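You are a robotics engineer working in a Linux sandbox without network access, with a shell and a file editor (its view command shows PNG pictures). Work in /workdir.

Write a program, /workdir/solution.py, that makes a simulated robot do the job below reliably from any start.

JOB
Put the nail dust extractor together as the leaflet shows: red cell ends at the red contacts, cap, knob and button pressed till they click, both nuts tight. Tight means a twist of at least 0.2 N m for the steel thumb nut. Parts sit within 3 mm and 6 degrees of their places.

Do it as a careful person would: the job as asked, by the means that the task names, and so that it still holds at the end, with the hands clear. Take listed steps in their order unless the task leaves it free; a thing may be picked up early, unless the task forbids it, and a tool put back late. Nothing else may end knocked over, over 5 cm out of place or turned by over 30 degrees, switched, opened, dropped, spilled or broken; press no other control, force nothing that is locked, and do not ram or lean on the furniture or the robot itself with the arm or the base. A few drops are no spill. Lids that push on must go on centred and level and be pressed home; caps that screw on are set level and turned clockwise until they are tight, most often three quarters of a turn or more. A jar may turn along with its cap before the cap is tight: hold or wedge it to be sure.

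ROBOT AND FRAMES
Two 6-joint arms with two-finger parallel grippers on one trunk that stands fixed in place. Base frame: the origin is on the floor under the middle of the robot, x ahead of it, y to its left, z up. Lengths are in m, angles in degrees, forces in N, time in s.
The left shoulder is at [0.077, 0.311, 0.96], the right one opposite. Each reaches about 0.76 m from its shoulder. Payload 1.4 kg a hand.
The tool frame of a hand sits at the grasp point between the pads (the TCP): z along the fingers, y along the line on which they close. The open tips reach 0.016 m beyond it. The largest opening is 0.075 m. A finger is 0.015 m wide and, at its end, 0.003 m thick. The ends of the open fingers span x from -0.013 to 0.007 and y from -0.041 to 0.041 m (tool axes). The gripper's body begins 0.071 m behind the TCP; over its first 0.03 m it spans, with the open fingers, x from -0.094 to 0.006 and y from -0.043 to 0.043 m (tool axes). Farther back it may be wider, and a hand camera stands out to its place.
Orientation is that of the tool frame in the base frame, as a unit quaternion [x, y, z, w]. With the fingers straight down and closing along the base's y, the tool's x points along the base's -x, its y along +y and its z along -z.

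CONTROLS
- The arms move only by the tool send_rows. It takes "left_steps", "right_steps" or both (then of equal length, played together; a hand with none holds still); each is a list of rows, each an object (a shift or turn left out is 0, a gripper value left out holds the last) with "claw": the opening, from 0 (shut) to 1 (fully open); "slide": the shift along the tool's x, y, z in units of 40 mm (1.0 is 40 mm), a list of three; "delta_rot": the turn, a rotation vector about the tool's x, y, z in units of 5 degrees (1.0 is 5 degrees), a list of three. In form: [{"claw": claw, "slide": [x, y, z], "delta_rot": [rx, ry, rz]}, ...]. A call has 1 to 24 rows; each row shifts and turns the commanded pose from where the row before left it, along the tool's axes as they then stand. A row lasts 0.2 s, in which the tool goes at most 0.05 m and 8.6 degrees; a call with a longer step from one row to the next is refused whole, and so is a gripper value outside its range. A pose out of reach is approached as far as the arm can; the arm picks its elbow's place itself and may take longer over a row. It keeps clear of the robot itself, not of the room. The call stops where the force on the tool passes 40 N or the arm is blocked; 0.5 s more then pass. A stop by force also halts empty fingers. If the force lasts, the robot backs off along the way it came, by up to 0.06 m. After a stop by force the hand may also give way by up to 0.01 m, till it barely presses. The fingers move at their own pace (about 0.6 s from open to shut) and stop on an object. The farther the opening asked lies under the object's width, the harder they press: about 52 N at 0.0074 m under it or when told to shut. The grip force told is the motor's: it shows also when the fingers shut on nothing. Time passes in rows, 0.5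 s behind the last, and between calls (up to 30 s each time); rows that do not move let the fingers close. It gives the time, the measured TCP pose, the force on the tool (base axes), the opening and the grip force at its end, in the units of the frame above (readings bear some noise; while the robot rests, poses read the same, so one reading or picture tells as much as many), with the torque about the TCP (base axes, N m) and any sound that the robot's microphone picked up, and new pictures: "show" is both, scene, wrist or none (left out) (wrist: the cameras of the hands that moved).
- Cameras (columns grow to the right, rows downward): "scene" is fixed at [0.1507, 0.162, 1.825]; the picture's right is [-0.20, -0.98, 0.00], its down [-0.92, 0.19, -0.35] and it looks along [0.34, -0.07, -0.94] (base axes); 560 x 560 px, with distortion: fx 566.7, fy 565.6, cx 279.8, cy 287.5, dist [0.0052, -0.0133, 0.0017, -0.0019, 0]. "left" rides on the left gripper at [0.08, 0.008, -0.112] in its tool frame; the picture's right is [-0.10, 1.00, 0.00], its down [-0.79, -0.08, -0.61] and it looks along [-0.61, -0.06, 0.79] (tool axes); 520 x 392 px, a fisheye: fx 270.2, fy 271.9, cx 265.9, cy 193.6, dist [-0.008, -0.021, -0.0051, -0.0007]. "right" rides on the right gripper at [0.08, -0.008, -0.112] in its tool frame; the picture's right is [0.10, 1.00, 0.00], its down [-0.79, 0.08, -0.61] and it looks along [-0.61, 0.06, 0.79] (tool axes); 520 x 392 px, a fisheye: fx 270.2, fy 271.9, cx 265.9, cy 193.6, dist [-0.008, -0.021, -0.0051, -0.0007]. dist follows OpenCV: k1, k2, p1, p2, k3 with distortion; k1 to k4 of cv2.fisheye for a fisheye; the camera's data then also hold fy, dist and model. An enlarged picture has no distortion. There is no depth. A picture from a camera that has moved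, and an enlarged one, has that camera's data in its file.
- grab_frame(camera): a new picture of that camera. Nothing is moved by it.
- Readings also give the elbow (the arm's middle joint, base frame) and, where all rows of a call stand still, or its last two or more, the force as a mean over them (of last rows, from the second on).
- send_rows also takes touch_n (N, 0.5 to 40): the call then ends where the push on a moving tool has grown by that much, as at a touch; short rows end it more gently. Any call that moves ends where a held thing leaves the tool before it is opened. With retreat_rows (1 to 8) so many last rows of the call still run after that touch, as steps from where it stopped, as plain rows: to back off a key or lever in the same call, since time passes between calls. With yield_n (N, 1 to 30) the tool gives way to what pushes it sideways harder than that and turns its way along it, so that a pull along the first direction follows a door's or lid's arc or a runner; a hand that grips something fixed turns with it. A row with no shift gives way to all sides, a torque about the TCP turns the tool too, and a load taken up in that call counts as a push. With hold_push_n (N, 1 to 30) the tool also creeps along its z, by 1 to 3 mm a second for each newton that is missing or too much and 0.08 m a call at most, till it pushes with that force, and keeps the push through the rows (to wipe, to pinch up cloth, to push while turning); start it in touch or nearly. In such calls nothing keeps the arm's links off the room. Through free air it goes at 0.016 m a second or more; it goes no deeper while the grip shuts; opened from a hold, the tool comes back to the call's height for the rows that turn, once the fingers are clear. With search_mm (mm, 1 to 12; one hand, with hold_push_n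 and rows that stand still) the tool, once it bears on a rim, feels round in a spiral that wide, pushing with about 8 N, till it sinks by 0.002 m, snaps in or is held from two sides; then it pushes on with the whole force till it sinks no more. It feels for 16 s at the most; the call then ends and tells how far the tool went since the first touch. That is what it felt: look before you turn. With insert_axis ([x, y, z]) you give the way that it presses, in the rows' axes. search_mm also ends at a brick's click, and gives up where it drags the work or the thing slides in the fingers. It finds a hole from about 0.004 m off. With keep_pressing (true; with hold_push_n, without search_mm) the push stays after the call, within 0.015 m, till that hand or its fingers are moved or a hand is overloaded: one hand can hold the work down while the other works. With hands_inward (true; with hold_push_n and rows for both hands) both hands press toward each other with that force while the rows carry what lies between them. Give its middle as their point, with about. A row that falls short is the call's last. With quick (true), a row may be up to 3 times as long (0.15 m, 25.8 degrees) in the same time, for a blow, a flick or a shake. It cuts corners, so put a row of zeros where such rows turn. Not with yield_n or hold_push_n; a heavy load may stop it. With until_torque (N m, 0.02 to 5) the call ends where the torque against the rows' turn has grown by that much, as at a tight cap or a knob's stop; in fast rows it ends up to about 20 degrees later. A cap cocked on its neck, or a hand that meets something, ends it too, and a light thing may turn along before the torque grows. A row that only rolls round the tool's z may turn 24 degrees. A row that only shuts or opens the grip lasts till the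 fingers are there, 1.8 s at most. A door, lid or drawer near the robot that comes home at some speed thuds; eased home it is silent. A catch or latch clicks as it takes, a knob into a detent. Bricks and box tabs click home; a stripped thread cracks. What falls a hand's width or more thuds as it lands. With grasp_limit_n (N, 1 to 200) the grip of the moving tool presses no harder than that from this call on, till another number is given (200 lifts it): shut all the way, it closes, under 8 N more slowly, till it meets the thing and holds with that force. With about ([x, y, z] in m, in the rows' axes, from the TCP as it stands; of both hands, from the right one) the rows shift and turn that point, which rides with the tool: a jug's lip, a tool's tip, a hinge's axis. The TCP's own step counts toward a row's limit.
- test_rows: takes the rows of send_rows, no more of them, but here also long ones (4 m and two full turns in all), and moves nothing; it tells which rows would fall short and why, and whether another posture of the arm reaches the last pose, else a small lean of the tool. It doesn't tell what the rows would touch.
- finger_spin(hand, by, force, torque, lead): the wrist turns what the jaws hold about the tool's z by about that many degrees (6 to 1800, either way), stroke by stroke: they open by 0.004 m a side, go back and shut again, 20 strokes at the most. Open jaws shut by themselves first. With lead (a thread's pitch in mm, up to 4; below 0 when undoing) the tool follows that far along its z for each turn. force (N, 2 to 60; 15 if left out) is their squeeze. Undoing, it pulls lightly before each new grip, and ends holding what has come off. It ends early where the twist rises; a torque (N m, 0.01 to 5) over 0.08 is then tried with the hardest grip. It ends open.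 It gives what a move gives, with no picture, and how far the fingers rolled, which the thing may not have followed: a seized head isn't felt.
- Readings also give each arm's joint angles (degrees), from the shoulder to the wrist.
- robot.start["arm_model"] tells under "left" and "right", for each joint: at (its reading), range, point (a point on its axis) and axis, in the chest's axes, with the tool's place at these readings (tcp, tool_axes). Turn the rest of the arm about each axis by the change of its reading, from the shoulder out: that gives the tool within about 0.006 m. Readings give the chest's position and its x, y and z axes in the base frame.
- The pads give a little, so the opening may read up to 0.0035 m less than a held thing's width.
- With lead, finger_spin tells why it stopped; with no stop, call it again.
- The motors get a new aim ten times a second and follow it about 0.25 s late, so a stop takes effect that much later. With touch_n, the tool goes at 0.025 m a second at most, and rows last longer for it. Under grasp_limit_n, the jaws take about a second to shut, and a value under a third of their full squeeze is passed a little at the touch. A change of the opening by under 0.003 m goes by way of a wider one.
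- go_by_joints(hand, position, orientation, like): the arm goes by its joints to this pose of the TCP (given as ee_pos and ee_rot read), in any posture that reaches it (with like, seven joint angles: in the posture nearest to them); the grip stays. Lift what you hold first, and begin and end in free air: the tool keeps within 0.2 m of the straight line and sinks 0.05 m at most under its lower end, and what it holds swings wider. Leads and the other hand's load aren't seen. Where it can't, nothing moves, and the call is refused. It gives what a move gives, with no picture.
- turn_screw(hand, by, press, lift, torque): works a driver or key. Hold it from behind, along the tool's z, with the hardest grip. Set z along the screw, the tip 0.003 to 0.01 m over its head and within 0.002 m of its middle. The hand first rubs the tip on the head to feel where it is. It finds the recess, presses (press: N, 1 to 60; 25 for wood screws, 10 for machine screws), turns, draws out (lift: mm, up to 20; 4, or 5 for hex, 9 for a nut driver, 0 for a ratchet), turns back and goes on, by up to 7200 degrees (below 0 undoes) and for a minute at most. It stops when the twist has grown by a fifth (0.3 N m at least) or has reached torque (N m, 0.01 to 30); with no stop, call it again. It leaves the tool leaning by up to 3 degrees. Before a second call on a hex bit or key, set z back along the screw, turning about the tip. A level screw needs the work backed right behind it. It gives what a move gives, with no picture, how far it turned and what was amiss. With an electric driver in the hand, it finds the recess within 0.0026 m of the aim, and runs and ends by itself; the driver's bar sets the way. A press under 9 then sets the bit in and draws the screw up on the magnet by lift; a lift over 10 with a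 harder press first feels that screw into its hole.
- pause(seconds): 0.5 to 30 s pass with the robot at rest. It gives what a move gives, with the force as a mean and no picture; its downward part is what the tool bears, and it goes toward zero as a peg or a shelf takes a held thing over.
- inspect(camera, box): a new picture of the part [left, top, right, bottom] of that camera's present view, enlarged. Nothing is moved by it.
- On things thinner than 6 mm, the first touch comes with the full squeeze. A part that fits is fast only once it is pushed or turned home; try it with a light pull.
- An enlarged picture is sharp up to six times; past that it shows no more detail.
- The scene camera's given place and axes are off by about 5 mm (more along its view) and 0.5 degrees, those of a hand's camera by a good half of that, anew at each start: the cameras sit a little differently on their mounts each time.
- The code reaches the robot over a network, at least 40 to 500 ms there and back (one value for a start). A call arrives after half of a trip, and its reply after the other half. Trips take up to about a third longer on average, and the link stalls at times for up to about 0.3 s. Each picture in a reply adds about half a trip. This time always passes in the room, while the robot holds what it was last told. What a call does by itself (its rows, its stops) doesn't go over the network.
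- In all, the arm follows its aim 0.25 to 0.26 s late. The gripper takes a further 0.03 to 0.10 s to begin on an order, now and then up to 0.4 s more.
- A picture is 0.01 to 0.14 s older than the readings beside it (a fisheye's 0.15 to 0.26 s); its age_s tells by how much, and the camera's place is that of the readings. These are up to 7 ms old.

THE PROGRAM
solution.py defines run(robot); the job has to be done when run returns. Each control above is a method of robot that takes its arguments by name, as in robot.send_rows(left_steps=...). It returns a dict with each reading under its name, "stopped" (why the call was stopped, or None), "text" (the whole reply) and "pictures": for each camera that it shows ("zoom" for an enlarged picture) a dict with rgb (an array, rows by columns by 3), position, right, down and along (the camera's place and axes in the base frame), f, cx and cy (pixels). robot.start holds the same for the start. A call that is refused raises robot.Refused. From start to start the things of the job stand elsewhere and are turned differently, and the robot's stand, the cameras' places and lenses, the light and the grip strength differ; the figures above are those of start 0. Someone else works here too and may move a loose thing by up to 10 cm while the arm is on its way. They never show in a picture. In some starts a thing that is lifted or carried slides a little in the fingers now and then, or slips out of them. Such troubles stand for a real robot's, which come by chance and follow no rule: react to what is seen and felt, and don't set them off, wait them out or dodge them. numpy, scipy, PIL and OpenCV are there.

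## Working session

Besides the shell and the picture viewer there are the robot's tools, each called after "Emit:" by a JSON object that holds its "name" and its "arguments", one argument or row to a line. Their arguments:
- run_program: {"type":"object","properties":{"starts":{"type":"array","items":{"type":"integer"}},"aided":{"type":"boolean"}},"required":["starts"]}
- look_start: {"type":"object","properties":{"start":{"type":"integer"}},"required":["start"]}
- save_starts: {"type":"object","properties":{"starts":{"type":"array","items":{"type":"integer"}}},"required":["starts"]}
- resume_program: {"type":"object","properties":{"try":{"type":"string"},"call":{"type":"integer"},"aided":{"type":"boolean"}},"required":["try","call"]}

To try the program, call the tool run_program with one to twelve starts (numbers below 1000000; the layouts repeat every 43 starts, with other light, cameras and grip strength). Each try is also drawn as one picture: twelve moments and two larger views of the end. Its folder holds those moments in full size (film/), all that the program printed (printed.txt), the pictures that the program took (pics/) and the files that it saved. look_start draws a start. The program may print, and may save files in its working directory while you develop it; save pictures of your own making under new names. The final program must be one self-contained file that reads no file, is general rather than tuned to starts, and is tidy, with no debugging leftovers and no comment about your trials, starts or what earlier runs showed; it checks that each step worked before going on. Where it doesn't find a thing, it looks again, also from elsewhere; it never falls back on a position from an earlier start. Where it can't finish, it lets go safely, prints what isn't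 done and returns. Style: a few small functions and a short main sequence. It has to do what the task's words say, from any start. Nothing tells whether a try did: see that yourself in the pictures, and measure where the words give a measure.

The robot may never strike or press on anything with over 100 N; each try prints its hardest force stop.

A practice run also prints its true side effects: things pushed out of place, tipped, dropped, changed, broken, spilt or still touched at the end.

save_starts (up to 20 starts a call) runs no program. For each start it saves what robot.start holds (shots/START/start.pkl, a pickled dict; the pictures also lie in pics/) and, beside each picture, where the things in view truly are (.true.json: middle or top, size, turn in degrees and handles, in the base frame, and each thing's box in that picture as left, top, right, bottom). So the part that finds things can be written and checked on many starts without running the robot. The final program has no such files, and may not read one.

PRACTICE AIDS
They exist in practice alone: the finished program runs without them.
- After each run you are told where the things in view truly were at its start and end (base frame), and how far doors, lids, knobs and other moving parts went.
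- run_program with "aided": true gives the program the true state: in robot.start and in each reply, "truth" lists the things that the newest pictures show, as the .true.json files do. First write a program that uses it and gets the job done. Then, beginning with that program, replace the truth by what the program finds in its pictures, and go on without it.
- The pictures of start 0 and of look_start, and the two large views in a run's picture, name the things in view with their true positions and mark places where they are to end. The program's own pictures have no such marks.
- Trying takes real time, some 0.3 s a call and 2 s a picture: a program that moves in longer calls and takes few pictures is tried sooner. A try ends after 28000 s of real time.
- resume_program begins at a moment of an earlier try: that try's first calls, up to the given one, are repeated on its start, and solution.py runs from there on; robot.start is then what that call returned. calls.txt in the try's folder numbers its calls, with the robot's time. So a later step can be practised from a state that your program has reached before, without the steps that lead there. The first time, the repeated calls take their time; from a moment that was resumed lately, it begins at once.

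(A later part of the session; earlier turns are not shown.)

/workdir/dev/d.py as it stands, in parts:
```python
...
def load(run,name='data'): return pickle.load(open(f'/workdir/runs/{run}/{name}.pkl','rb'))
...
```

```bash
cd /workdir && cat src/d_arm.py src/e_bench.py
```

```text
# ---------------------------------------------------------------- calibration

def bend(q, errors):
    """What the true joint angles have beyond their readings: offsets, and a sag under the arm's weight."""
    load = np.sin(pitches(q))
    return errors[:6] + [0, errors[6:8] @ load[:2], errors[8] * load[1], errors[9] * load[2], 0, 0]


def true_pose(side, q, errors):
    return frame(errors[10:13]) @ forward(side, q + bend(q, errors)) @ frame(errors[13:16], rot(*errors[16:]))


class Calibration:
    """A Kalman filter over the housing's pose and the errors of both arms."""

    DOUBT = np.r_[[2.5 * DEG] * 6, [0.7 * DEG] * 4, [3 * MM] * 3, [0.8 * MM] * 3, [0.3 * DEG] * 3]
    SLOT = {"left": slice(6, 25), "right": slice(25, 44)}

    def __init__(self):
        self.housing, self.errors = frame((0, 0, MAT_TOP)), {side: np.zeros(19) for side in SIGN}
        self.cov = np.diag(np.r_[np.zeros(6), self.DOUBT, self.DOUBT] ** 2)

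    def loosen(self, shift, turn):
        """Allows for the housing to have slid by so many mm and degrees."""
        self.cov[:6, :6] += spread([shift, shift, 0], [0, 0, turn])

    def expect(self, side, q):
        """How the housing's apparent pose depends on the state, and its covariance."""
        pose = true_pose(side, q, self.errors[side])
        A = np.eye(6, 44)
        A[:, self.SLOT[side]] = derivative(lambda e: pose @ inv(true_pose(side, q, e)) @ self.housing, self.errors[side])
        tool = A[:, self.SLOT[side]][:, 13:]
        return A, A @ self.cov @ A.T + tool @ spread(0.4, 0.12) @ tool.T

    def update(self, side, q, seen):
        A, cov = self.expect(side, q)
        gain = self.cov @ A.T @ inv(cov)
        step = gain @ offset(seen.pose, self.housing)
        self.cov -= gain @ (cov - seen.cov) @ gain.T
        self.housing = moved(self.housing, step[:6])
        self.errors = {name: self.errors[name] + step[slot] for name, slot in self.SLOT.items()}


# ---------------------------------------------------------------- the arms

STIFFNESS = np.array([80, 80, 80, 10, 10, 10])
FRICTION = np.array([0.45, 1.15, 1.1, 1.15, 1.05, 0.85]) * DEG
RUN_UP = np.array([0, 0, 0, -1.4, 1.5, 1.5]) * DEG
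TRAVEL_HEIGHT, WIDEST = 0.92, 75


def between(a, b, count):
    return [a + (b - a) * (k + 1) / count for k in range(count)]


def size_of(A, B):
    """A step's length in rows."""
    step = offset(B, A)
    return max(norm(step[:3]) / 0.045, norm(step[3:]) / (8 * DEG))


def row_of(step):
    return {"slide": (step[:3, 3] / 0.04).tolist(), "delta_rot": (rotvec(step[:3, :3]) / (5 * DEG)).tolist()}


class Arm:
    """Moves one arm in true coordinates, leading each soft joint by the lag that its friction causes."""

    def __init__(self, robot, side, calibration):
        self.robot, self.side, self.calibration = robot, side, calibration
        self.lens = robot.start["pictures"][side]
        self.mount = inv(read_pose(robot.start, side)) @ camera_pose(self.lens)
        self.lag, self.slack, self.white = np.array([FRICTION, FRICTION]), FRICTION, 5.25
        self.sounds = []
        self.take(robot.start, resync=True)

    def take(self, reading, resync=False):
        self.reading, self.q = reading, read_joints(reading, self.side)
        self.opening = reading[self.side + "_grip_width"] / MM
        if resync or reading["stopped"]:
            self.aim, self.command = self.q, read_pose(reading, self.side)
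        if reading["stopped"]: note(self.side, "STOP", reading["stopped"])  # dbg
        trace(self, reading)  # dbg

    def pose_at(self, q):
        return true_pose(self.side, q, self.calibration.errors[self.side])

    @property
    def pose(self):
        return self.pose_at(self.q)

    def joints(self, T, margin=3 * DEG):
        """The readings at which the tool truly is at T; None if that is out of reach."""
        errors = self.calibration.errors[self.side]
        true = inverse(self.side, frame(-errors[10:13]) @ T @ inv(frame(errors[13:16], rot(*errors[16:]))))
        q = true - bend(true - bend(true, errors), errors)
        return q if leeway(q) > margin and true[2] > LOW[2] else None

    def leaning(self, T):
        """Joints for the place of T, with the fingers tilted outward as far as the reach demands."""
        axis = unit(np.cross(T[:3, 3] - BASE[self.side], [0, 0, 1]))
        for lean in np.arange(0, 60) * DEG:
            q = self.joints(moved(T, np.r_[0, 0, 0, axis * lean]), 1.5 * DEG)
            if q is not None:
                return q
        raise Trouble("a place is out of reach")

    def rates(self, q, point):
        """How a point fixed to the tool shifts, and the tool turns, with each joint."""
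        return derivative(lambda x: self.pose_at(x) @ frame(point), q)

    def rows(self, aims):
        """Rows that take the command through these joint angles, with what each of them aims at."""
        aim, command, rows = self.aim, self.command, []
        for goal in np.clip(aims, LOW, HIGH):
            count = int(max(1.1 * size_of(command, forward(self.side, goal)), np.abs(goal - aim).max() / (10 * DEG))) + 1
            for aim in between(aim, goal, count):
                step, command = inv(command) @ forward(self.side, aim), forward(self.side, aim)
                rows.append((row_of(step), aim, command))
        return rows

    def send(self, rows, **options):
        self.take(self.robot.send_rows(**{self.side + "_steps": rows}, **options))

    def play(self, aims, **options):
        """Commands these joint angles in turn; False if the call was stopped."""
        rows = self.rows(aims)
        for start in range(0, len(rows), 24):
            batch = rows[start:start + 24]
            _, self.aim, self.command = batch[-1]
            self.send([row for row, _, _ in batch], **options)
            if self.reading["stopped"]:
                return False
        return True

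    def lead(self, path):
        """The commands under which the joints keep to a path."""
        steps = np.diff([self.q, *path], axis=0)
        return list(path + np.where(steps > 0, self.lag[1], -self.lag[0]) * (np.abs(steps) > 0.02 * DEG))

    def follow(self, path):
        """Runs a path of joint angles through free air, and learns from where it ends."""
        aims, last = self.lead(path), path[-1] - [self.q, *path][max(len(path) - 4, 0)]
        if not self.play(aims + [aims[-1]] * 2 + [path[-1]]):
            raise Trouble("the arm was stopped: " + self.reading["stopped"])
        note("    follow", (path[-1] - self.q) / DEG, last / DEG, self.lag[(last > 0) * 1, range(6)] / DEG, self.q[2] / DEG)  # dbg
        for j in np.flatnonzero(np.abs(last) > 0.6 * DEG):
            lag = self.lag[int(last[j] > 0)]
            lag[j] = np.clip(lag[j] + 0.6 * np.sign(last[j]) * (path[-1][j] - self.q[j]), 0.2 * FRICTION[j], 2.2 * FRICTION[j])

    def line(self, A, B, pace=0.02):
        """Joint angles along a straight line, for so many m a row."""
        step = offset(B, A)
        count = int(max(norm(step[:3]) / pace, norm(step[3:]) / (200 * DEG * pace))) + 2
        return [self.leaning(moved(A, part)) for part in between(np.zeros(6), step, count)]

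    def go(self, goal, pace=0.02):
        self.follow(self.line(self.pose, goal, pace))

    def route(self, goal, height):
        """Joint angles that lead up to a height, across and down to the goal."""
        here = self.pose
        up = self.line(here, raised(here, height - here[2, 3]), 0.025) if here[2, 3] < height else [self.q]
        down = self.line(raised(goal, height - goal[2, 3]), goal, 0.025) if goal[2, 3] < height else []
        over = self.leaning(raised(goal, max(height - goal[2, 3], 0)))
        count = int(1.6 * max(size_of(self.pose_at(up[-1]), self.pose_at(over)), np.abs(over - up[-1]).max() / (9 * DEG))) + 2
        return up + [up[-1] + (over - up[-1]) * (1 - np.cos(a)) / 2 for a in between(0, np.pi, count)] + down

    def travel(self, goal, height=TRAVEL_HEIGHT):
        self.follow(self.route(goal, height))

    def mend(self, goal, point, within):
        """Turns the wrist till the shoulder alone can bring a point of the tool to its place at the goal.
        A stuck joint can't make a small step, so it backs off and takes a run-up."""
        for attempt in range(9):
            rates = self.rates(self.q, point)
            miss = offset(goal @ frame(point), self.pose @ frame(point))
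            step = np.linalg.solve(rates[np.ix_([0, 1, 2, 5], [1, 3, 4, 5])], miss[[0, 1, 2, 5]])
            step = np.r_[0, step[0], 0, step[1:]]
            wrong = np.abs(step) * [0, 0, 0, 0.25, 0.18, 0.06] > within
            note("  mend", attempt, step / DEG, "tilt", (miss - rates @ step)[3:5] / DEG, "dz", miss[2] / MM, self.slack[3:] / DEG)  # dbg
            if not wrong.any() or attempt == 8:
                return step[1]
            start, end = self.q + (step + RUN_UP) * wrong, self.q + step * wrong
            lead = np.sign(RUN_UP) * wrong
            if not self.play(between(self.q, start + lead * FRICTION, 2) + [start + lead * FRICTION]
                             + between(start - lead * self.slack, end - lead * self.slack, 5) + [end - lead * self.slack] * 2 + [end]):
                raise Trouble("the arm was stopped: " + self.reading["stopped"])
            self.slack = np.clip(self.slack + 0.7 * lead * (self.q - end), 0.3 * FRICTION, 2 * FRICTION)

    def sink(self, angle, extra=0.0):
        """Lowers the hand by the shoulder alone."""
        shoulder, start = np.eye(6)[1], self.q
        path = between(start + shoulder * 0.7 * self.lag[1, 1], start + shoulder * (angle + self.lag[1, 1] + extra),
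                       int((angle + extra) / (0.25 * DEG)) + 2)
        self.play(path + [path[-1]] * 2)
        note("  sink", angle / DEG, (self.q - start) / DEG)  # dbg
        self.rest()

    def rest(self):
        """Lets the command go to where the arm stands."""
        self.play([self.q])

    def push(self, point, force):
        """Presses a point of the tool straight down."""
        twist = self.rates(self.q, point)[2] * -force / STIFFNESS
        twist += FRICTION * np.clip(twist / FRICTION, -1, 1) * 0.7
        start = self.q
        self.play(between(start, start + twist, int(force / 3) + 3) + [start + twist] * 2)
        note("  push", force, offset(self.pose @ frame(point), self.pose_at(start) @ frame(point)) * U, self.reading[self.side + "_contact_force"])  # dbg
        self.play(between(self.aim, self.q, 3))

        self.send([{"claw": float(np.clip(opening / WIDEST, 0, 1))}])

    def look(self, centre, radius):
        """An enlarged picture of a ball in the room."""
        pose, lens = self.pose @ self.mount, self.lens
        way = apply(inv(pose), centre)
        angle = np.arctan2(norm(way[:2]), way[2])
        angle *= 1 + lens["dist"] @ angle ** np.array([2, 4, 6, 8])
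        middle = np.array([lens["cx"], lens["cy"]]) + lens["f"] * angle * unit(way[:2])
        half = int(np.clip(lens["f"] * np.arctan(radius / norm(way)), 44, 150))
        left, top = np.clip(middle - half, 0, np.array(lens["rgb"].shape[1::-1]) - 2 * half).astype(int).tolist()
        reply = self.robot.inspect(camera=self.side, box=[left, top, left + 2 * half, top + 2 * half])
        return View(reply["pictures"]["zoom"], pose, [(gripper_shape(round(self.opening)), self.pose)], self.white)

    def meets_body(self, T):
        step = inv(self.command) @ forward(self.side, self.leaning(T))
        text = self.robot.test_rows(**{self.side + "_steps": [row_of(step)]})["text"]
        if "fall short" in text: note("test_rows", T[:3, 3], text[:300])  # dbg
        return "fall short" in text and "body" in text

    def jump(self, T):
        """Goes to a pose as it reads, by the joints; this also tells where the command stands."""
        self.take(self.robot.go_by_joints(hand=self.side, position=T[:3, 3].tolist(),
                                          orientation=Rotation.from_matrix(T[:3, :3]).as_quat().tolist()))
        if not self.reading["stopped"]:
            self.aim, self.command = inverse(self.side, T), T
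# ---------------------------------------------------------------- the bench

FLIP = spot(90, yaw=180)  # the fan box looks the same when the housing is turned about it
PARKS = [(0.27, 0.36, 0.99), (0.2, 0.52, 1.0), (0.3, 0.2, 1.0)]


class Bench:
    """The arms, and what is known of the things in front of them."""

    def __init__(self, robot):
        self.robot, self.calibration = robot, Calibration()
        self.arms = {side: Arm(robot, side, self.calibration) for side in SIGN}
        self.loose, self.placed = [], {}

    @property
    def housing(self):
        return self.calibration.housing

    def assembly(self, housing):
        return [(HOUSING, housing)] + [(step.kind.shape, housing @ T) for step, T in self.placed.items()]

    def obstacles(self, but=None):
        return (self.assembly(self.housing) + [(SURROUNDINGS, frame(self.housing[:3, 3]))]
                + [(part.kind.shape, part.pose) for part in self.loose if part is not but])


def park_pose(arm, place=PARKS[0]):
    return hand_pose(np.array(place) * [1, SIGN[arm.side], 1], 15 * SIGN[arm.side])


def spot_housing(bench):
    """Finds the housing roughly in the scene camera, moving the arms if they hide it."""
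    middle, fits = np.array([0.46, 0.02, MAT_TOP]), []
    for place in PARKS:
        for arm in bench.arms.values():
            arm.jump(park_pose(arm, place if arm.side == "left" else PARKS[0]))
        size = bench.robot.start["pictures"]["scene"]["rgb"].shape
        picture = bench.robot.inspect(camera="scene", box=[0, 0, size[1], size[0]])["pictures"]["zoom"]
        view = View(picture, camera_pose(picture))
        found = search(HOUSING, [frame(middle) @ spot(yaw=yaw) for yaw in range(0, 360, 5)],
                       Chart(view, raised(frame(middle), 0.04), 0.42, 3 * MM))
        fits += [fit(HOUSING, T, [view], spread([20, 20, 10], [0.7, 0.7, 5]), (3, 2, 1.2)) for _, T in found[:4]]
        best = max(fits, key=lambda f: f.support)
        fits.append(fit(HOUSING, best.pose @ FLIP, [view], spread([20, 20, 10], [0.7, 0.7, 5]), (3, 2, 1.2)))
        best = max(fits, key=lambda f: f.support)
        note("scene", best.support, best.pose[:3, 3] * 1e3, yaw_of(best.pose) / DEG); keep("scene", view, [(HOUSING, best.pose)])  # dbg
        if best.support > 0.43:
            break
    bench.calibration.housing = frame((*best.pose[:2, 3], MAT_TOP), rot(z=yaw_of(best.pose)))
    bench.calibration.loosen(15, 1.5)


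def viewpoint(arm, centre, distance, yaw=0, tilt=-15):
    """A pose from which the camera sees a place past the fingertips, as steeply as the arm allows."""
    way = centre - BASE[arm.side]
    for lean, nearer, share in product(range(tilt, 50, 5), (0, 0.04), (1, 0.5, 0)):
        T = hand_pose(centre, share * np.arctan2(way[1], way[0]) / DEG + yaw, lean)
        T = T @ frame((distance - nearer) * np.array([np.sin(18 * DEG), 0, -np.cos(18 * DEG)]) - arm.mount[:3, 3])
        if arm.joints(T, 6 * DEG) is not None and T[0, 3] > 0.24 and (T @ arm.mount)[0, 3] > 0.16 and T[2, 3] > 0.89:
            return T
    return None


def sight_housing(bench, arm, view):
    """Fits the housing in a picture and learns from it; gives its pose as this hand finds it here, or None."""
    before, calibration = arm.pose, bench.calibration
    view.blockers += bench.assembly(bench.housing)[1:]
    _, cov = calibration.expect(arm.side, arm.q)
    if np.sqrt(np.trace(cov[:3, :3])) > 4 * MM:
        seen, flipped = (refit(HOUSING, T, view, apply(T, np.array([0, 0, 0.03])), 0.16, 0.08, cov, range(-9, 10, 3))
                         for T in (bench.housing, bench.housing @ FLIP))
        if flipped.support > max(seen.support, 0.4):
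            calibration.housing, seen = bench.housing @ FLIP, flipped
    else:
        seen = fit(HOUSING, bench.housing, [view], cov, (10, 5, 2.5, 1.2))
    note("housing", arm.side, seen.support, offset(seen.pose, bench.housing) * U, "sd", np.sqrt(np.diag(cov)) * U); keep("housing", view, [(HOUSING, seen.pose)], prior=bench.housing, cov=cov, q=arm.q, side=arm.side)  # dbg
    if seen.support < 0.4:
        return None
    calibration.update(arm.side, arm.q, seen)
    return arm.pose @ inv(before) @ seen.pose


def calibrate_mount(arm):
    """Finds where the camera truly sits on the hand, from the outline of the open fingers."""
    tips = np.array([0, 0, 0.005])
    view = arm.look(apply(arm.pose, tips), 0.056)
    view.pose, view.eye, view.blockers = arm.mount, arm.mount[:3, 3], []
    seen = refit(OPEN_FINGERS, np.eye(4), view, tips, 0.06, 0.012, spread(3, 0.1))
    note("mount", arm.side, seen.support, offset(seen.pose, np.eye(4)) * U); keep("fingers", view, [(OPEN_FINGERS, seen.pose)])  # dbg
    return seen


def calibrate(bench, arm):
    """Shows the hand's camera its own fingers and the housing from several postures."""
    arm.set_grip(WIDEST)
    fits = []
    for x, y in ((0.3, 0.3), (0.4, 0.4), (0.36, 0.2), (0.42, 0.3)):
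        arm.travel(hand_pose((x, y * SIGN[arm.side], 0.95), 0, 10))
        fits.append(calibrate_mount(arm))
        if fits[-1].support > 0.62:
            break
    arm.mount = inv(max(fits, key=lambda f: f.support).pose) @ arm.mount
    arm.set_grip(0)
    middle, sightings = bench.housing[:3, 3] + [0, 0, 0.03], 0
    for distance, yaw, tilt in ((0.33, 0, -10), (0.3, -50, 10), (0.25, 0, 25), (0.28, 50, -5), (0.33, 20, 15), (0.26, -20, 0)):
        T = viewpoint(arm, middle, distance, yaw, tilt)
        if T is not None and sightings < 4:
            arm.travel(T)
            sightings += sight_housing(bench, arm, arm.look(middle, 0.16)) is not None
    if sightings < 3:
        raise Trouble(f"the {arm.side} camera does not find the housing")


def survey(bench, arm):
    """Pictures of the table on this arm's side of the housing, each with the place that it shows."""
    views = []
    for x, y in ((-0.16, 0), (-0.12, 0.2), (0.1, 0.2), (0.1, 0.43), (-0.12, 0.43)):
        centre = bench.housing[:3, 3] + [x, y * SIGN[arm.side], -2 * MM]
        T = viewpoint(arm, centre, 0.37)
        if T is None: note("no viewpoint", centre)  # dbg
        if T is not None:
            arm.travel(T)
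            views.append((arm.look(centre, 0.17), centre))
            keep("survey", views[-1][0], centre=centre, housing=bench.housing)  # dbg
    arm.white = np.median([np.percentile(view.tone.reshape(-1, 3), 90, axis=0) for view, _ in views], axis=0)
    for view, _ in views:
        view.white = arm.white
    return views


def take_stock(bench, views):
    bench.loose = []
    for kind in KINDS:
        count = sum(step.kind is kind and step not in bench.placed for step in STEPS)
        found = [guess for view, centre in views for guess in guesses(kind, view, centre, 0.19)] if count else []
        bench.loose += best_parts(kind, found, bench.obstacles(), count, 4 + 4 * count)
    note("stock", [(p.kind.name, (p.place * 1e3).round().tolist(), round(p.score, 2)) for p in bench.loose])  # dbg
```

```bash
cd /workdir && cat src/f_plan.py src/g_move.py dev/z_main_keep.py; cat dev/d.py dev/show.py dev/lg.sh dev/lay.py dev/tr.py
```

```text
# ---------------------------------------------------------------- planning a grasp

PAD = np.array([[x, 0, z] for z in range(17) for x in range(-7 - (16 - z) // 2, 7)]) * MM


@dataclass
class Plan:
    arm: Arm
    hold: np.ndarray  # the tool's pose on the part
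    width: float
    opening: float
    pick: np.ndarray  # the tool's poses in the room
    put: np.ndarray


def hold_pose(kind, yaw, shift, tilt):
    """The tool's pose in the part's frame, with the pads' share that bears on the part centred on it."""
    T, (low, high) = hand_pose((0, 0, 0), 0, tilt), np.array(kind.band) * MM
    pad = apply(T, PAD)
    bearing = pad[pad[:, 2] < pad[:, 2].min() + high - low]
    return spot(yaw=yaw) @ frame((shift * MM - bearing[:, 0].mean(), 0, low - pad[:, 2].min())) @ T


def strain(arm, T):
    """How awkward a pose and the way down to it are for the arm; infinite if out of reach."""
    total = 0
    for q in arm.joints(T, 5 * DEG), arm.joints(raised(T, 0.02), 2 * DEG):
        if q is None:
            return np.inf
        elbow, wrist, lean, roll = np.abs(q[2:]) / DEG
        total += (max(55 - elbow, 0) / 12) ** 2 + (max(wrist - 72, 0) / 12) ** 2 + (lean / 45) ** 2 + (roll / 110) ** 2
    return total / 2


def clearance(T, opening, obstacles):
    """How near the hand at T comes to the table or anything on it, in mm."""
    hand, gaps = gripper_shape(round(opening)), []
    gaps += [apply(T, CAMERA.points)[:, 2].min() - MAT_TOP - 5 * MM]
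    for shape, pose in obstacles:
        if norm(pose[:2, 3] - T[:2, 3]) < shape.radius + 0.2:
            gaps += [shape.gap(apply(inv(pose) @ T, hand.points)), hand.gap(apply(inv(T) @ pose, shape.points)),
                     shape.gap(apply(inv(pose) @ T, CAMERA.points)) - 5 * MM]
    return min(gaps) / MM


def roomiest(T, width, obstacles):
    """The widest opening at which the hand fits round a part; None if it doesn't fit."""
    for extra in (24, 16, 10):
        opening = min(width + extra, WIDEST)
        if clearance(T, opening, obstacles) > extra / 8 + 2:
            return opening
    return None


def plan_move(bench, part, goal, arms):
    """The handiest way to take a part to a pose, or None."""
    kind, options, obstacles = part.kind, [], bench.obstacles(part)
    for arm, (yaw, shift, width), tilt in product(arms, kind.grips, range(-15, 50, 5)):
        hold = hold_pose(kind, yaw, shift, tilt)
        picks, puts = (sorted([(strain(arm, T @ turn @ hold), T @ turn @ hold) for turn in kind.turns], key=lambda o: o[0])[:6]
                       for T in (part.pose, goal))
        options += [(a + b + ((tilt - 5) / 22) ** 2 + 0.3 * kind.grips.index((yaw, shift, width)), Plan(arm, hold, width, 0, pick, put))
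                    for (a, pick), (b, put) in product(picks, puts) if a + b < np.inf]
    known = {}
    for cost, plan in sorted(options, key=lambda o: o[0]):
        pick, put = (plan.arm.side, plan.pick.tobytes()), (plan.arm.side, plan.put.tobytes())
        if put not in known:
            known[put] = clearance(plan.put, plan.width + 5, obstacles) > 0.5
        if known[put] and pick not in known:
            known[pick] = roomiest(plan.pick, plan.width, obstacles)
            if known[pick] and plan.pick[0, 3] < 0.3 and plan.arm.meets_body(plan.pick):
                known[pick] = None
        if known[put] and known[pick]:
            plan.opening = known[pick]
            note("plan", kind.name, plan.arm.side, "cost", cost, "tilt", 180 - tilt_of(plan.hold) / DEG, plan.opening, plan.arm.joints(plan.pick) / DEG, plan.arm.joints(plan.put) / DEG, len(known))  # dbg
            return plan
    return None
# ---------------------------------------------------------------- taking and fitting parts

def rest_on_table(T):
    """A part that lies about level is level, and on the mat or beside it."""
    if tilt_of(T) > 5 * DEG:
        return T
    return frame(T[:3, 3], rot(z=yaw_of(T)))


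def relocate(bench, arm, part, reach):
    """Looks for a part within reach of where it was; False if it isn't there."""
    kind, centre = part.kind, np.r_[part.place[:2], MAT_TOP - 2 * MM]
    view = arm.look(centre + [0, 0, kind.shape.height / 2], kind.shape.radius + reach)
    taken = [(HOUSING, bench.housing)] + [(p.kind.shape, p.pose) for p in bench.loose if p is not part]
    found = best_parts(kind, guesses(kind, view, centre, reach + 0.01), taken, 1, 2)
    keep("relocate " + kind.name, view, [(kind.shape, p.pose) for p in found])  # dbg
    if found:
        note("relocated", kind.name, found[0].score, offset(found[0].pose, part.pose) * U, "z", found[0].place[2] * 1e3, "tilt", tilt_of(found[0].pose) / DEG)  # dbg
        part.pose = rest_on_table(found[0].pose)
    return bool(found)


def nearest_turn(kind, T, like):
    """Of the poses in which a part looks the same as at T, the one most like another."""
    if kind.symmetry == ROUND:
        return T @ frame(R=rot(z=yaw_of(inv(T) @ like)))
    return min((T @ turn for turn in kind.turns), key=lambda P: norm(offset(P, like)[3:]))


def refine(arm, kind, T, cov, tag):
    """Fits a part near a pose in a close picture."""
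    view = arm.look(apply(T, np.array([0, 0, kind.shape.height / 2])), kind.shape.radius + 0.012)
    pixels = view.f / norm(T[:3, 3] - view.eye) * MM
    seen = fit(kind.shape, T, [view], cov, (2.5 * pixels, 1.2 * pixels, max(0.5 * pixels, 1.6), 1.5))
    note(tag, kind.name, seen.support, offset(seen.pose, T) * U, "sd", np.sqrt(np.diag(seen.cov)) * U); keep(tag + " " + kind.name, view, [(kind.shape, seen.pose)], prior=T, cov=cov, tool=arm.pose)  # dbg
    return seen


def hover(arm, goal, gap):
    """The pose from which the shoulder alone lowers the tool by about that gap to the goal."""
    q = arm.leaning(goal)
    return arm.pose_at(q + np.eye(6)[1] * gap / arm.rates(q, np.zeros(3))[2, 1])


def grasp(bench, plan, part):
    """Takes a part; gives its pose in the tool's frame, or None."""
    arm, kind = plan.arm, part.kind
    grip_point = apply(inv(plan.hold), np.array([0, 0, np.mean(kind.band) * MM]))
    arm.set_grip(plan.opening)
    T = plan.pick @ inv(plan.hold)
    arm.travel(raised(plan.pick, max(kind.shape.height, 0.02) + 0.012))
    seen = refine(arm, kind, T, spread([4, 4, 2], [2, 2, 4]), "above")
    if seen.support < 0.4:
        return None
    T = nearest_turn(kind, rest_on_table(seen.pose), T)
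    arm.go(hover(arm, T @ plan.hold, 5 * MM), 0.008)
    T = nearest_turn(kind, rest_on_table(refine(arm, kind, T, spread([2, 2, 1], [1, 1, 2]), "between").pose), T)
    for _ in range(3):
        angle = arm.mend(T @ plan.hold, grip_point, 1.2 * MM)
        if angle < 0.1 * DEG:
            break
        arm.sink(angle)
    note("closing at", offset(arm.pose, T @ plan.hold) * U)  # dbg
    held = inv(arm.pose) @ T
    arm.set_grip(0)
    note("closed", arm.opening, plan.width)  # dbg
    if abs(arm.opening + 1.5 - plan.width) > 3.5:
        return None
    held[:3, 3] -= [0, apply(held, np.array([0, 0, np.mean(kind.band) * MM]))[1], 0]
    bench.loose.remove(part)
    return held


def study_hold(arm, kind, held):
    seen = refine(arm, kind, arm.pose @ held, spread([1.2, 1.2, 0.7], [2, 2, 3]), "held")
    return inv(arm.pose) @ nearest_turn(kind, seen.pose, arm.pose @ held)


def study_housing(bench, arm, kind, held):
    view = arm.look(apply(bench.housing, np.array([0, 0, 0.04])), 0.13)
    view.blockers.append((kind.shape, arm.pose @ held))
    return sight_housing(bench, arm, view)


def insert(bench, plan, step, held):
    arm, kind = plan.arm, step.kind
    seat, point = plan.put @ inv(plan.hold), held[:3, 3]
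    arm.travel(raised(seat, (step.entry + 25) * MM) @ inv(held))
    held = study_hold(arm, kind, held)
    point = held[:3, 3]
    arm.go(hover(arm, raised(seat, step.entry * MM) @ inv(held), 7 * MM), 0.008)
    housing = study_housing(bench, arm, kind, held)
    seat = nearest_turn(kind, housing @ step.seat, arm.pose @ held)
    checkpoint(bench, plan=plan, step=step, held=held, seat=seat)  # dbg
    angle = arm.mend(raised(seat, step.entry * MM) @ inv(held), point, 0.4 * MM)
    arm.sink(angle + 0.5 * DEG)
    miss = offset(arm.pose @ held, seat)
    note("after sink", miss * U, "entry", step.entry)  # dbg
    if miss[2] > (step.entry - 2.5) * MM:
        arm.sink(0.3 * DEG)
        miss = offset(arm.pose @ held, seat)
        note("after sink", miss * U)  # dbg
    if miss[2] > (step.entry - 2.5) * MM and not step.drop:
        keep("missed", arm.look(apply(arm.pose, point), kind.shape.radius + 0.02), [(kind.shape, arm.pose @ held), (HOUSING, housing)])  # dbg
        arm.send([{}] * 3, hold_push_n=8, search_mm=4, insert_axis=(arm.pose[:3, :3].T @ [0, 0, -1]).tolist())
        arm.take(arm.reading, resync=True)
        note("after search", offset(arm.pose @ held, seat) * U, arm.reading["text"][:300])  # dbg
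    if not step.drop:
        arm.play(arm.lead(arm.line(arm.pose, seat @ inv(held), 0.004)))
        arm.rest()
        note("after descent", offset(arm.pose @ held, seat) * U)  # dbg
        arm.push(point, step.push)
        note("after push", offset(arm.pose @ held, seat) * U)  # dbg
    arm.set_grip(plan.width + 5)
    arm.go(raised(arm.pose, 0.05), 0.008)
    arm.jump(forward(arm.side, arm.q))
    arm.set_grip(WIDEST)
    housing = sight_housing(bench, arm, arm.look(apply(bench.housing, np.array([0, 0, 0.04])), 0.13))
    seen = refine(arm, kind, nearest_turn(kind, housing @ step.seat, seat), spread([0.7, 0.7, 4], [2, 2, 2]), "placed")
    bench.placed[step] = step.seat
def run(robot):  # dbg
    try: main(robot)  # dbg
    except Exception: import traceback; note(traceback.format_exc()[-900:]); print("EXC")  # dbg
def main(robot):
    LOG["robot"] = robot  # dbg
    bench = Bench(robot)
    spot_housing(bench)
    views = []
    for arm in bench.arms.values():
        calibrate(bench, arm)
        views += survey(bench, arm)
        arm.travel(park_pose(arm))
    take_stock(bench, views)
    for step in STEPS[:-2]:
        note("=====", step.kind.name)
        part = next((p for p in bench.loose if p.kind is step.kind), None)
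        if part is None: continue
        goal = raised(bench.housing @ step.seat, step.drop * MM)
        plan = plan_move(bench, part, goal, bench.arms.values())
        if plan is None: note("no plan"); continue
        arm = plan.arm
        arm.set_grip(WIDEST)
        arm.travel(raised(plan.pick, 0.13))
        if not relocate(bench, arm, part, 0.02) and not relocate(bench, arm, part, 0.12): note("not found"); continue
        plan = plan_move(bench, part, goal, [arm])
        if plan is None: note("no plan"); continue
        held = grasp(bench, plan, part)
        if held is not None:
            insert(bench, plan, step, held)
        else:
            arm.set_grip(plan.opening)
        arm.travel(park_pose(arm))
import sys,pickle,time,json,glob; sys.path.insert(0,'/workdir'); sys.path.insert(0,'/workdir/dev')
from solution import *
from mont import mont
np.set_printoptions(precision=2,suppress=True,linewidth=200)
U=np.array([1e3]*3+[1/DEG]*3)
def draw(view,items,scale=1,text=None):
    im=cv2.resize(view.rgb[:,:,::-1].copy(),None,fx=scale,fy=scale,interpolation=cv2.INTER_CUBIC)
    im=(255*(im/255.)**.75).astype(np.uint8)
    for k,(sh,T) in enumerate(items):
        for p in (view.project(view.edges(sh,T,5000)[0])+.5)*scale-.5: cv2.circle(im,tuple((p*16).astype(int)),12,[(255,0,255),(0,255,255),(255,255,0)][k%3],-1,cv2.LINE_AA,4)
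    if text: cv2.putText(im,text,(4,16),0,.55,(0,0,0),3); cv2.putText(im,text,(4,16),0,.55,(0,255,255),1)
    return im
def load(run,name='data'): return pickle.load(open(f'/workdir/runs/{run}/{name}.pkl','rb'))
import solution as _S
def shape_of(tag):
    if tag is None: return None
    if isinstance(tag,tuple): return gripper_shape(tag[1])
    return {'housing':HOUSING,'fingers':OPEN_FINGERS}.get(tag) or [k for k in _S.KINDS if k.name==tag][0].shape
def kept(path):
    path=path[:-4] if path[-4]=='.' else path
    d=pickle.load(open(path+'.pkl','rb')); pic=dict(rgb=cv2.imread(path+'.png')[:,:,::-1].copy(),f=d['f'],cx=d['c'][0],cy=d['c'][1])
    d['view']=View(pic,d['pose'],[(shape_of(t),T) for t,T in d['blockers']]); d['items']=[(shape_of(t),T) for t,T in d['items']]; d['name']=path.split('/')[-3][4:]+' '+path.split('/')[-1]
    return d
def views(run,pat='*'): return [kept(f) for f in sorted(glob.glob(f'/workdir/runs/{run}/views/{pat}.pkl'))]
def traces(run):
    f=open(f'/workdir/runs/{run}/trace.pkl','rb'); out=[]
    while True:
        try: out.append(pickle.load(f))
        except EOFError: return out
from d import *
# show.py cols size run:pattern ...
ims=[draw(k['view'],k['items'],1,k['name']) for a in sys.argv[3:] for k in views(*a.split(':'))]
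mont(ims,int(sys.argv[1]),'/tmp/m.png',int(sys.argv[2]) or None)
#!/bin/bash
# lg.sh run from-regex nlines [extra exclusions]
grep -E "^[0-9]+\||Error|Trouble|line [0-9]+, in" /workdir/runs/$1/log.txt | grep -vE "kept|follow|test_rows|${4:-zzzz}" | sed -n "/$2/,\$p" | sed -E 's/^([0-9]+)\|[0-9]+ +/\1 /; s/ +/ /g; s/\[ /[/g; s/ sd \[.*//' | uniq | cut -c1-${W:-150} | head -$3
from d import *
JOB=('fan','cell','rest','filter','grille','washer','knob','button','nut')
def layout(s):
    th={}
    for f in glob.glob(f'/workdir/shots/{s}/pics/*.true.json'):
        for t in json.load(open(f))['things']: th[(t['name'],tuple(t.get('centre') or [0]))]=t
    return [t for t in th.values() if 'housing' in t['name']][0],[t for t in th.values() if t.get('centre') and any(k in t['name'] for k in JOB)]
if __name__=='__main__':
  for s in range(20):
    h,P=layout(s); c=np.array(h['centre'][:2])
    D=lambda p,side:norm(np.array(p[:2])-BASE[side][:2])
    far=sorted([(min(D(t['centre'],'left'),D(t['centre'],'right')),t['name'][-6:]) for t in P])[::-1][:3]
    near=sorted([(t['centre'][0],t['name'][-6:]) for t in P])[:2]
    print(s,(c*100).round(),'seat L %.2f R %.2f'%(D(c+[.045,0],'left'),D(c+[.045,0],'right')),'studs R %.2f %.2f'%(D(c+[.045,.074],'right'),D(c+[.045,-.074],'right')),' '.join('%s %.2f'%(n,d) for d,n in far),'|',' '.join('%s %.2f'%(n,d) for d,n in near))
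from d import *
NAMES={'fan motor':MOTOR,'fan wheel':FAN,'battery cell':CELL,'wrist rest':REST,'filter frame':FRAME,'pleated filter':FILTER,'copper grille':GRILLE,'rubber washer':WASHER,'yellow fan cap':CAP,'speed knob':KNOB,'power button':BUTTON,'steel thumb nut':NUT}
def truth(run):
    from lay import layout
    h,P=layout(int(run.split('start')[1])%43)
    return h,[(NAMES[t['name']],t) for t in P if t['name'] in NAMES]
```

View /workdir/start0/pics/000_scene.png

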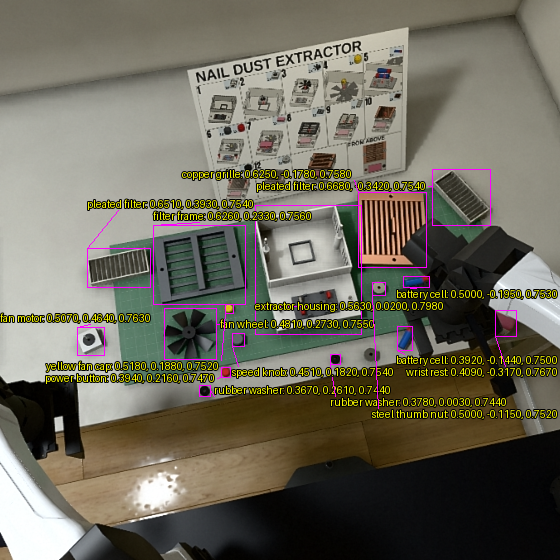

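```bash
cd /workdir && ls runs | tail -30; ls runs/012_start10 runs/012_start10/views | head -100; cat runs/012_start10/printed.txt | tail -20; python - <<'E'
import json
print(json.dumps(json.load(open('/workdir/shots/3/pics/000_scene.true.json')))[:3500])
E
```

```text
003_start0
004_start0
004_start1
004_start2
004_start3
005_start16
005_start17
006_start12
006_start18
006_start19
007_start16
007_start4
008_start0
008_start12
009_start0
009_start10
009_start14
010_start0
010_start10
010_start12
010_start16
010_start17
010_start2
010_start4
010_start5
011_start12
011_start5
012_start10
012_start16
013_start7
runs/012_start10:
calls.txt
film
film.png
log.txt
pics
printed.txt
solution.py
trace.pkl
views

runs/012_start10/views:
001_scene.pkl
001_scene.png
002_scene.pkl
002_scene.png
003_fingers.pkl
003_fingers.png
004_housing.pkl
004_housing.png
005_housing.pkl
005_housing.png
006_housing.pkl
006_housing.png
007_housing.pkl
007_housing.png
008_survey.pkl
008_survey.png
009_survey.pkl
009_survey.png
010_survey.pkl
010_survey.png
011_survey.pkl
011_survey.png
012_fingers.pkl
012_fingers.png
013_housing.pkl
013_housing.png
014_housing.pkl
014_housing.png
015_housing.pkl
015_housing.png
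016_housing.pkl
016_housing.png
017_survey.pkl
017_survey.png
018_survey.pkl
018_survey.png
019_survey.pkl
019_survey.png
020_survey.pkl
020_survey.png
021_relocate_motor.pkl
021_relocate_motor.png
022_above_motor.pkl
022_above_motor.png
023_between_motor.pkl
023_between_motor.png
024_held_motor.pkl
024_held_motor.png
025_housing.pkl
025_housing.png
026_missed.pkl
026_missed.png
027_housing.pkl
027_housing.png
028_placed_motor.pkl
028_placed_motor.png
029_relocate_cap.pkl
029_relocate_cap.png
030_above_cap.pkl
030_above_cap.png
031_between_cap.pkl
031_between_cap.png
032_held_cap.pkl
032_held_cap.png
033_housing.pkl
033_housing.png
034_missed.pkl
034_missed.png
035_housing.pkl
035_housing.png
036_placed_cap.pkl
036_placed_cap.png
037_relocate_cell.pkl
037_relocate_cell.png
038_above_cell.pkl
038_above_cell.png
039_between_cell.pkl
039_between_cell.png
040_held_cell.pkl
040_held_cell.png
041_housing.pkl
041_housing.png
042_missed.pkl
042_missed.png
043_housing.pkl
043_housing.png
044_placed_cell.pkl
044_placed_cell.png
EXC
{"time_s": 0.0, "things": [{"name": "extractor housing", "centre": [0.53, -0.058, 0.798], "size": [0.168, 0.23, 0.104], "yaw": -90.0, "tilt": 0, "foot_top_z": [0.746, 0.85], "box": [242, 178, 366, 312]}, {"name": "fan motor", "centre": [0.607, 0.462, 0.763], "size": [0.038, 0.038, 0.046], "yaw": 122.0, "tilt": 0, "foot_top_z": [0.74, 0.786], "box": [59, 331, 87, 357]}, {"name": "fan wheel", "centre": [0.37, 0.339, 0.754], "size": [0.1, 0.102, 0.018], "yaw": 152.0, "tilt": 9, "foot_top_z": [0.734, 0.774], "box": [155, 384, 206, 435]}, {"name": "battery cell", "centre": [0.515, -0.256, 0.753], "size": [0.05, 0.014, 0.014], "yaw": 91.0, "tilt": 67, "foot_top_z": [0.744, 0.762], "box": [372, 200, 393, 216]}, {"name": "battery cell", "centre": [0.307, -0.318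, 0.747], "size": [0.05, 0.014, 0.014], "yaw": -72.0, "tilt": 142, "foot_top_z": [0.737, 0.757], "box": [451, 260, 469, 281]}, {"name": "wrist rest", "centre": [0.421, -0.478, 0.765], "size": [0.096, 0.056, 0.042], "yaw": 26.0, "tilt": 5, "foot_top_z": [0.74, 0.789], "box": [482, 185, 512, 214]}, {"name": "filter frame", "centre": [0.593, 0.155, 0.756], "size": [0.168, 0.14, 0.02], "yaw": -90.0, "tilt": 0, "foot_top_z": [0.746, 0.765], "box": [154, 228, 255, 322]}, {"name": "pleated filter", "centre": [0.596, 0.298, 0.754], "size": [0.054, 0.119, 0.016], "yaw": -90.0, "tilt": 0, "foot_top_z": [0.746, 0.762], "box": [119, 277, 170, 337]}, {"name": "pleated filter", "centre": [0.627, -0.485, 0.752], "size": [0.054, 0.119, 0.016], "yaw": -171.0, "tilt": 3, "foot_top_z": [0.74, 0.763], "box": [409, 99, 463, 132]}, {"name": "copper grille", "centre": [0.593, -0.271, 0.758], "size": [0.168, 0.14, 0.025], "yaw": -90.0, "tilt": 0, "foot_top_z": [0.746, 0.771], "box": [319, 135, 415, 221]}, {"name": "rubber washer", "centre": [0.401, -0.178, 0.75], "size": [0.019, 0.019, 0.008], "yaw": -92.0, "tilt": 0, "foot_top_z": [0.746, 0.754], "box": [378, 263, 387, 273]}, {"name": "rubber washer", "centre": [0.434, -0.24, 0.75], "size": [0.019, 0.019, 0.008], "yaw": 58.0, "tilt": 0, "foot_top_z": [0.746, 0.754], "box": [392, 236, 402, 246]}, {"name": "yellow fan cap", "centre": [0.455, 0.149, 0.752], "size": [0.016, 0.016, 0.012], "yaw": -13.0, "tilt": 0, "foot_top_z": [0.746, 0.758], "box": [236, 321, 244, 330]}, {"name": "speed knob", "centre": [0.44, 0.11, 0.754], "size": [0.024, 0.024, 0.017], "yaw": 90.0, "tilt": 0, "foot_top_z": [0.746, 0.763], "box": [253, 316, 265, 328]}, {"name": "power button", "centre": [0.345, 0.194, 0.747], "size": [0.017, 0.017, 0.014], "yaw": -171.0, "tilt":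 0, "foot_top_z": [0.74, 0.754], "box": [244, 378, 253, 387]}, {"name": "steel thumb nut", "centre": [0.467, -0.193, 0.752], "size": [0.026, 0.026, 0.013], "yaw": 90.0, "tilt": 0, "foot_top_z": [0.746, 0.759], "box": [365, 233, 378, 245]}]}
```

```bash
cd /workdir && for r in 012_start16 012_start10; do grep -E "=====|after|push|heard|closed|placed [a-z]* [0-9]|held [a-z]* [0-9]" runs/$r/log.txt | sed -E 's/^([0-9]+)\|[0-9]+ +/\1 /; s/ +/ /g; s/\[ /[/g; s/ sd \[.*//; s/time_s.*//' | cut -c1-100 | head -62; done; tail -3 runs/012_start16/calls.txt; ls -l --time-style=full-iso runs/012_start16/solution.py runs/012_start16/log.txt
```

```text
48 ===== motor
62 closed 37.20 38
65 held motor 0.63 [-0.04 0.27 0.01 1.06 0.8 0.09]
70 after sink [-0.68 0.11 5.19 -0.09 0.38 -0.35] entry 6
72 after sink [-1.31 -0.22 4.89 -0.06 0.44 -0.43]
74 after search [1.22 0.75 -0.38 -0.2 -0.11 -0.8 ] 
76 after descent [1.32 0.26 -0.76 -0.24 -0.34 0.03]
77 push 4 [-0.56 0.35 -1.5 0.03 0.01 -0.11] [1.6, -4.3, 18.1]
78 after push [1.55 0.44 -1.01 -0.33 -0.47 -0.02]
84 placed motor 0.61 [-0.21 -0.13 1.86 -0.03 0.45 -0.39]
86 ===== fan
104 closed 24.70 26
107 held fan 0.61 [-0.32 0.09 -0.03 -1.02 -0.31 0.51]
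113 after sink [-1.3 -0.43 27.7 0.37 -0.1 0.04] entry 26.90
115 after sink [-1.53 -0.77 28.15 0.32 -0.11 0.02]
117 after search [0.58 -2.6 -0.21 -1.05 -1.35 0.17] 
119 after descent [0.36 -2.58 -0.47 -0.42 -0.24 0.17]
120 push 4 [-0.91 -0.43 -0.98 0.01 0.02 -0.1 ] [5.6, -3.2, 17.5]
121 after push [-0.58 -3.82 -0.68 -0.51 -0.3 0.09]
127 placed fan 0.30 [-0.68 -0.87 1.64 -1.65 1.28 0.88]
129 ===== cap
134 ===== cell
161 closed 0.00 14
163 ===== cell
166 ===== knob
181 closed 22.60 23.60
184 held knob 0.63 [-0.04 0.13 0.31 0.26 0.06 0.57]
191 after sink [-0.43 1.35 8.65 -0.97 0.41 -0.05] entry 9.70
193 after sink [-0.23 1.24 6.71 -0.94 0.43 -0.05]
195 after descent [-0.87 0.17 4.1 0.3 0.43 0.42]
196 TEXT heard: snap
196 push 20 [-1.27 2.33 -5.88 0.29 0.27 -0.08] [1.5, -2.1, 22.3]
197 after push [-0.43 1.02 2.43 0.11 0.45 0.53]
203 placed knob 0.64 [-0.77 0.42 3.54 -0.17 0.57 0.53]
205 ===== button
258 closed 0.00 17
49 ===== motor
66 closed 37.10 38
69 held motor 0.64 [-0.02 0.28 0.34 0.85 0.52 0.49]
75 after sink [-0.03 -0.22 7.33 -0.01 -0.1 -0.3 ] entry 6
77 after sink [0.04 -0.29 7.17 -0.01 -0.11 -0.3 ]
79 after search [0.67 0.08 0.85 -0.55 0.15 -0.22] 
81 after descent [-0.27 -1.45 0.57 -0.13 -0.17 -0.2 ]
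82 push 4 [0.11 1.21 -1.14 0.12 0.11 0.05] [-3.3, 1.8, 16.2]
83 after push [0.42 -0.3 0.49 -0.1 -0.15 -0.12]
89 placed motor 0.64 [-0.12 -0.13 1.96 0.03 0.41 -0.07]
91 ===== fan
100 ===== cap
116 closed 14.30 16
119 held cap 0.65 [0.1 0.16 0.07 1.01 0.67 0.09]
124 after sink [-0.89 -0.9 8.61 -0.12 -0.44 -0.15] entry 8.90
126 after sink [-0.98 -0.82 8.43 -0.1 -0.42 -0.15]
128 TEXT heard: snap
128 TEXT heard: snap
128 after search [0. -0.82 2.12 -0.31 -0.69 -0.06] 
130 after descent [-0.58 -0.35 4.61 0.14 0.04 -0.11]
131 push 20 [-1.83 0.65 -5.73 0.36 0.17 -0.06] [0.8, -0.6, 21.3]
132 after push [-1.5 -0.7 2.09 0.22 -0. -0.17]
138 placed cap 0.72 [-0.47 0.57 2.42 0.06 0.22 -0.17]
139 ===== cell
154 closed 12.90 14
158 held cell 0.72 [0.13 -0.59 0.43 -1.22 0.17 0.31]
164 after sink [0.5 -0.67 9.04 -0.59 -0.94 0.3 ] entry 9
166 after sink [-0.59 -0.4 8.83 -0.64 -0.89 0.46]
168 after search [0.64 -1.17 2.14 -0.01 -0.8 0.58] 
170 after descent [0.5 -1.32 2. 0.37 -0.18 0.04]
171 push 10 [-1.18 0. -1.28 0.23 0.14 0.16] [-3.3, 2.8, 22.6]
172 after push [0.75 -1.6 2.04 0.67 -0.28 0.08]
178 placed cell 0.68 [-0.35 0.06 1.02 2.41 -0.41 -0.06]
180 ===== cell
180 ===== knob
195 closed 22.70 23.60
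198 held knob 0.61 [0.27 -0.24 -0.41 0.36 -0.29 -0.88]
208 after sink [1.25 -0.57 12.67 -0.81 -0.88 -0. ] entry 9.70
210 after sink [1.04 -0.84 12.76 -0.81 -0.93 -0.04]
212 after search [-0.04 -2.94 11.98 -2.74 -2.3 0.22] 
214 after descent [0.5 -2.8 11.73 -0.73 -0.67 -0.19]
215 push 20 [-4.33 3.04 -6.34 0.63 0.39 -0.14] [0.5, -3.2, 30.8]
216 after push [-0.69 -2.97 11.53 -0.88 -0.84 -0.29]
217 left STOP stopped in row 1 (left hand): the force on the tool passed its limit at 40 N (the read
217 TEXT stopped in row 1 (left hand): the force on the tool passed its limit at 40 N (the readings 
222 placed knob 0.07 [0.61 0.36 -5.56 2.37 1.89 -0.48]
224 ===== button
390 ===== wrist rest
390 ===== frame
403 closed 12.30 13
405 held frame 0.53 [-0.42 0.28 0.05 0.15 0.4 -0.13]
411 after sink [-0.63 0.55 40.74 0.4 -0.1 0.05] entry 46.20
413 after descent [-1.26 -0.73 2.54 0.31 0.05 -0.03]
414 push 4 [-0.17 0.59 -1.27 0.17 0.01 -0.05] [1.3, 0.0, 3.6]
415 after push [-1.38 -0.7 1.88 0.37 0.02 -0.09]
257 533.9 s send_rows
258 535.0 s send_rows
259 536.1 s send_rows
-rw-r--r-- 1 agent agent 29249 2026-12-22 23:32:32.318160835 +0000 runs/012_start16/log.txt
-rw-r--r-- 1 agent agent 59799 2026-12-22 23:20:18.402193795 +0000 runs/012_start16/solution.py
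```

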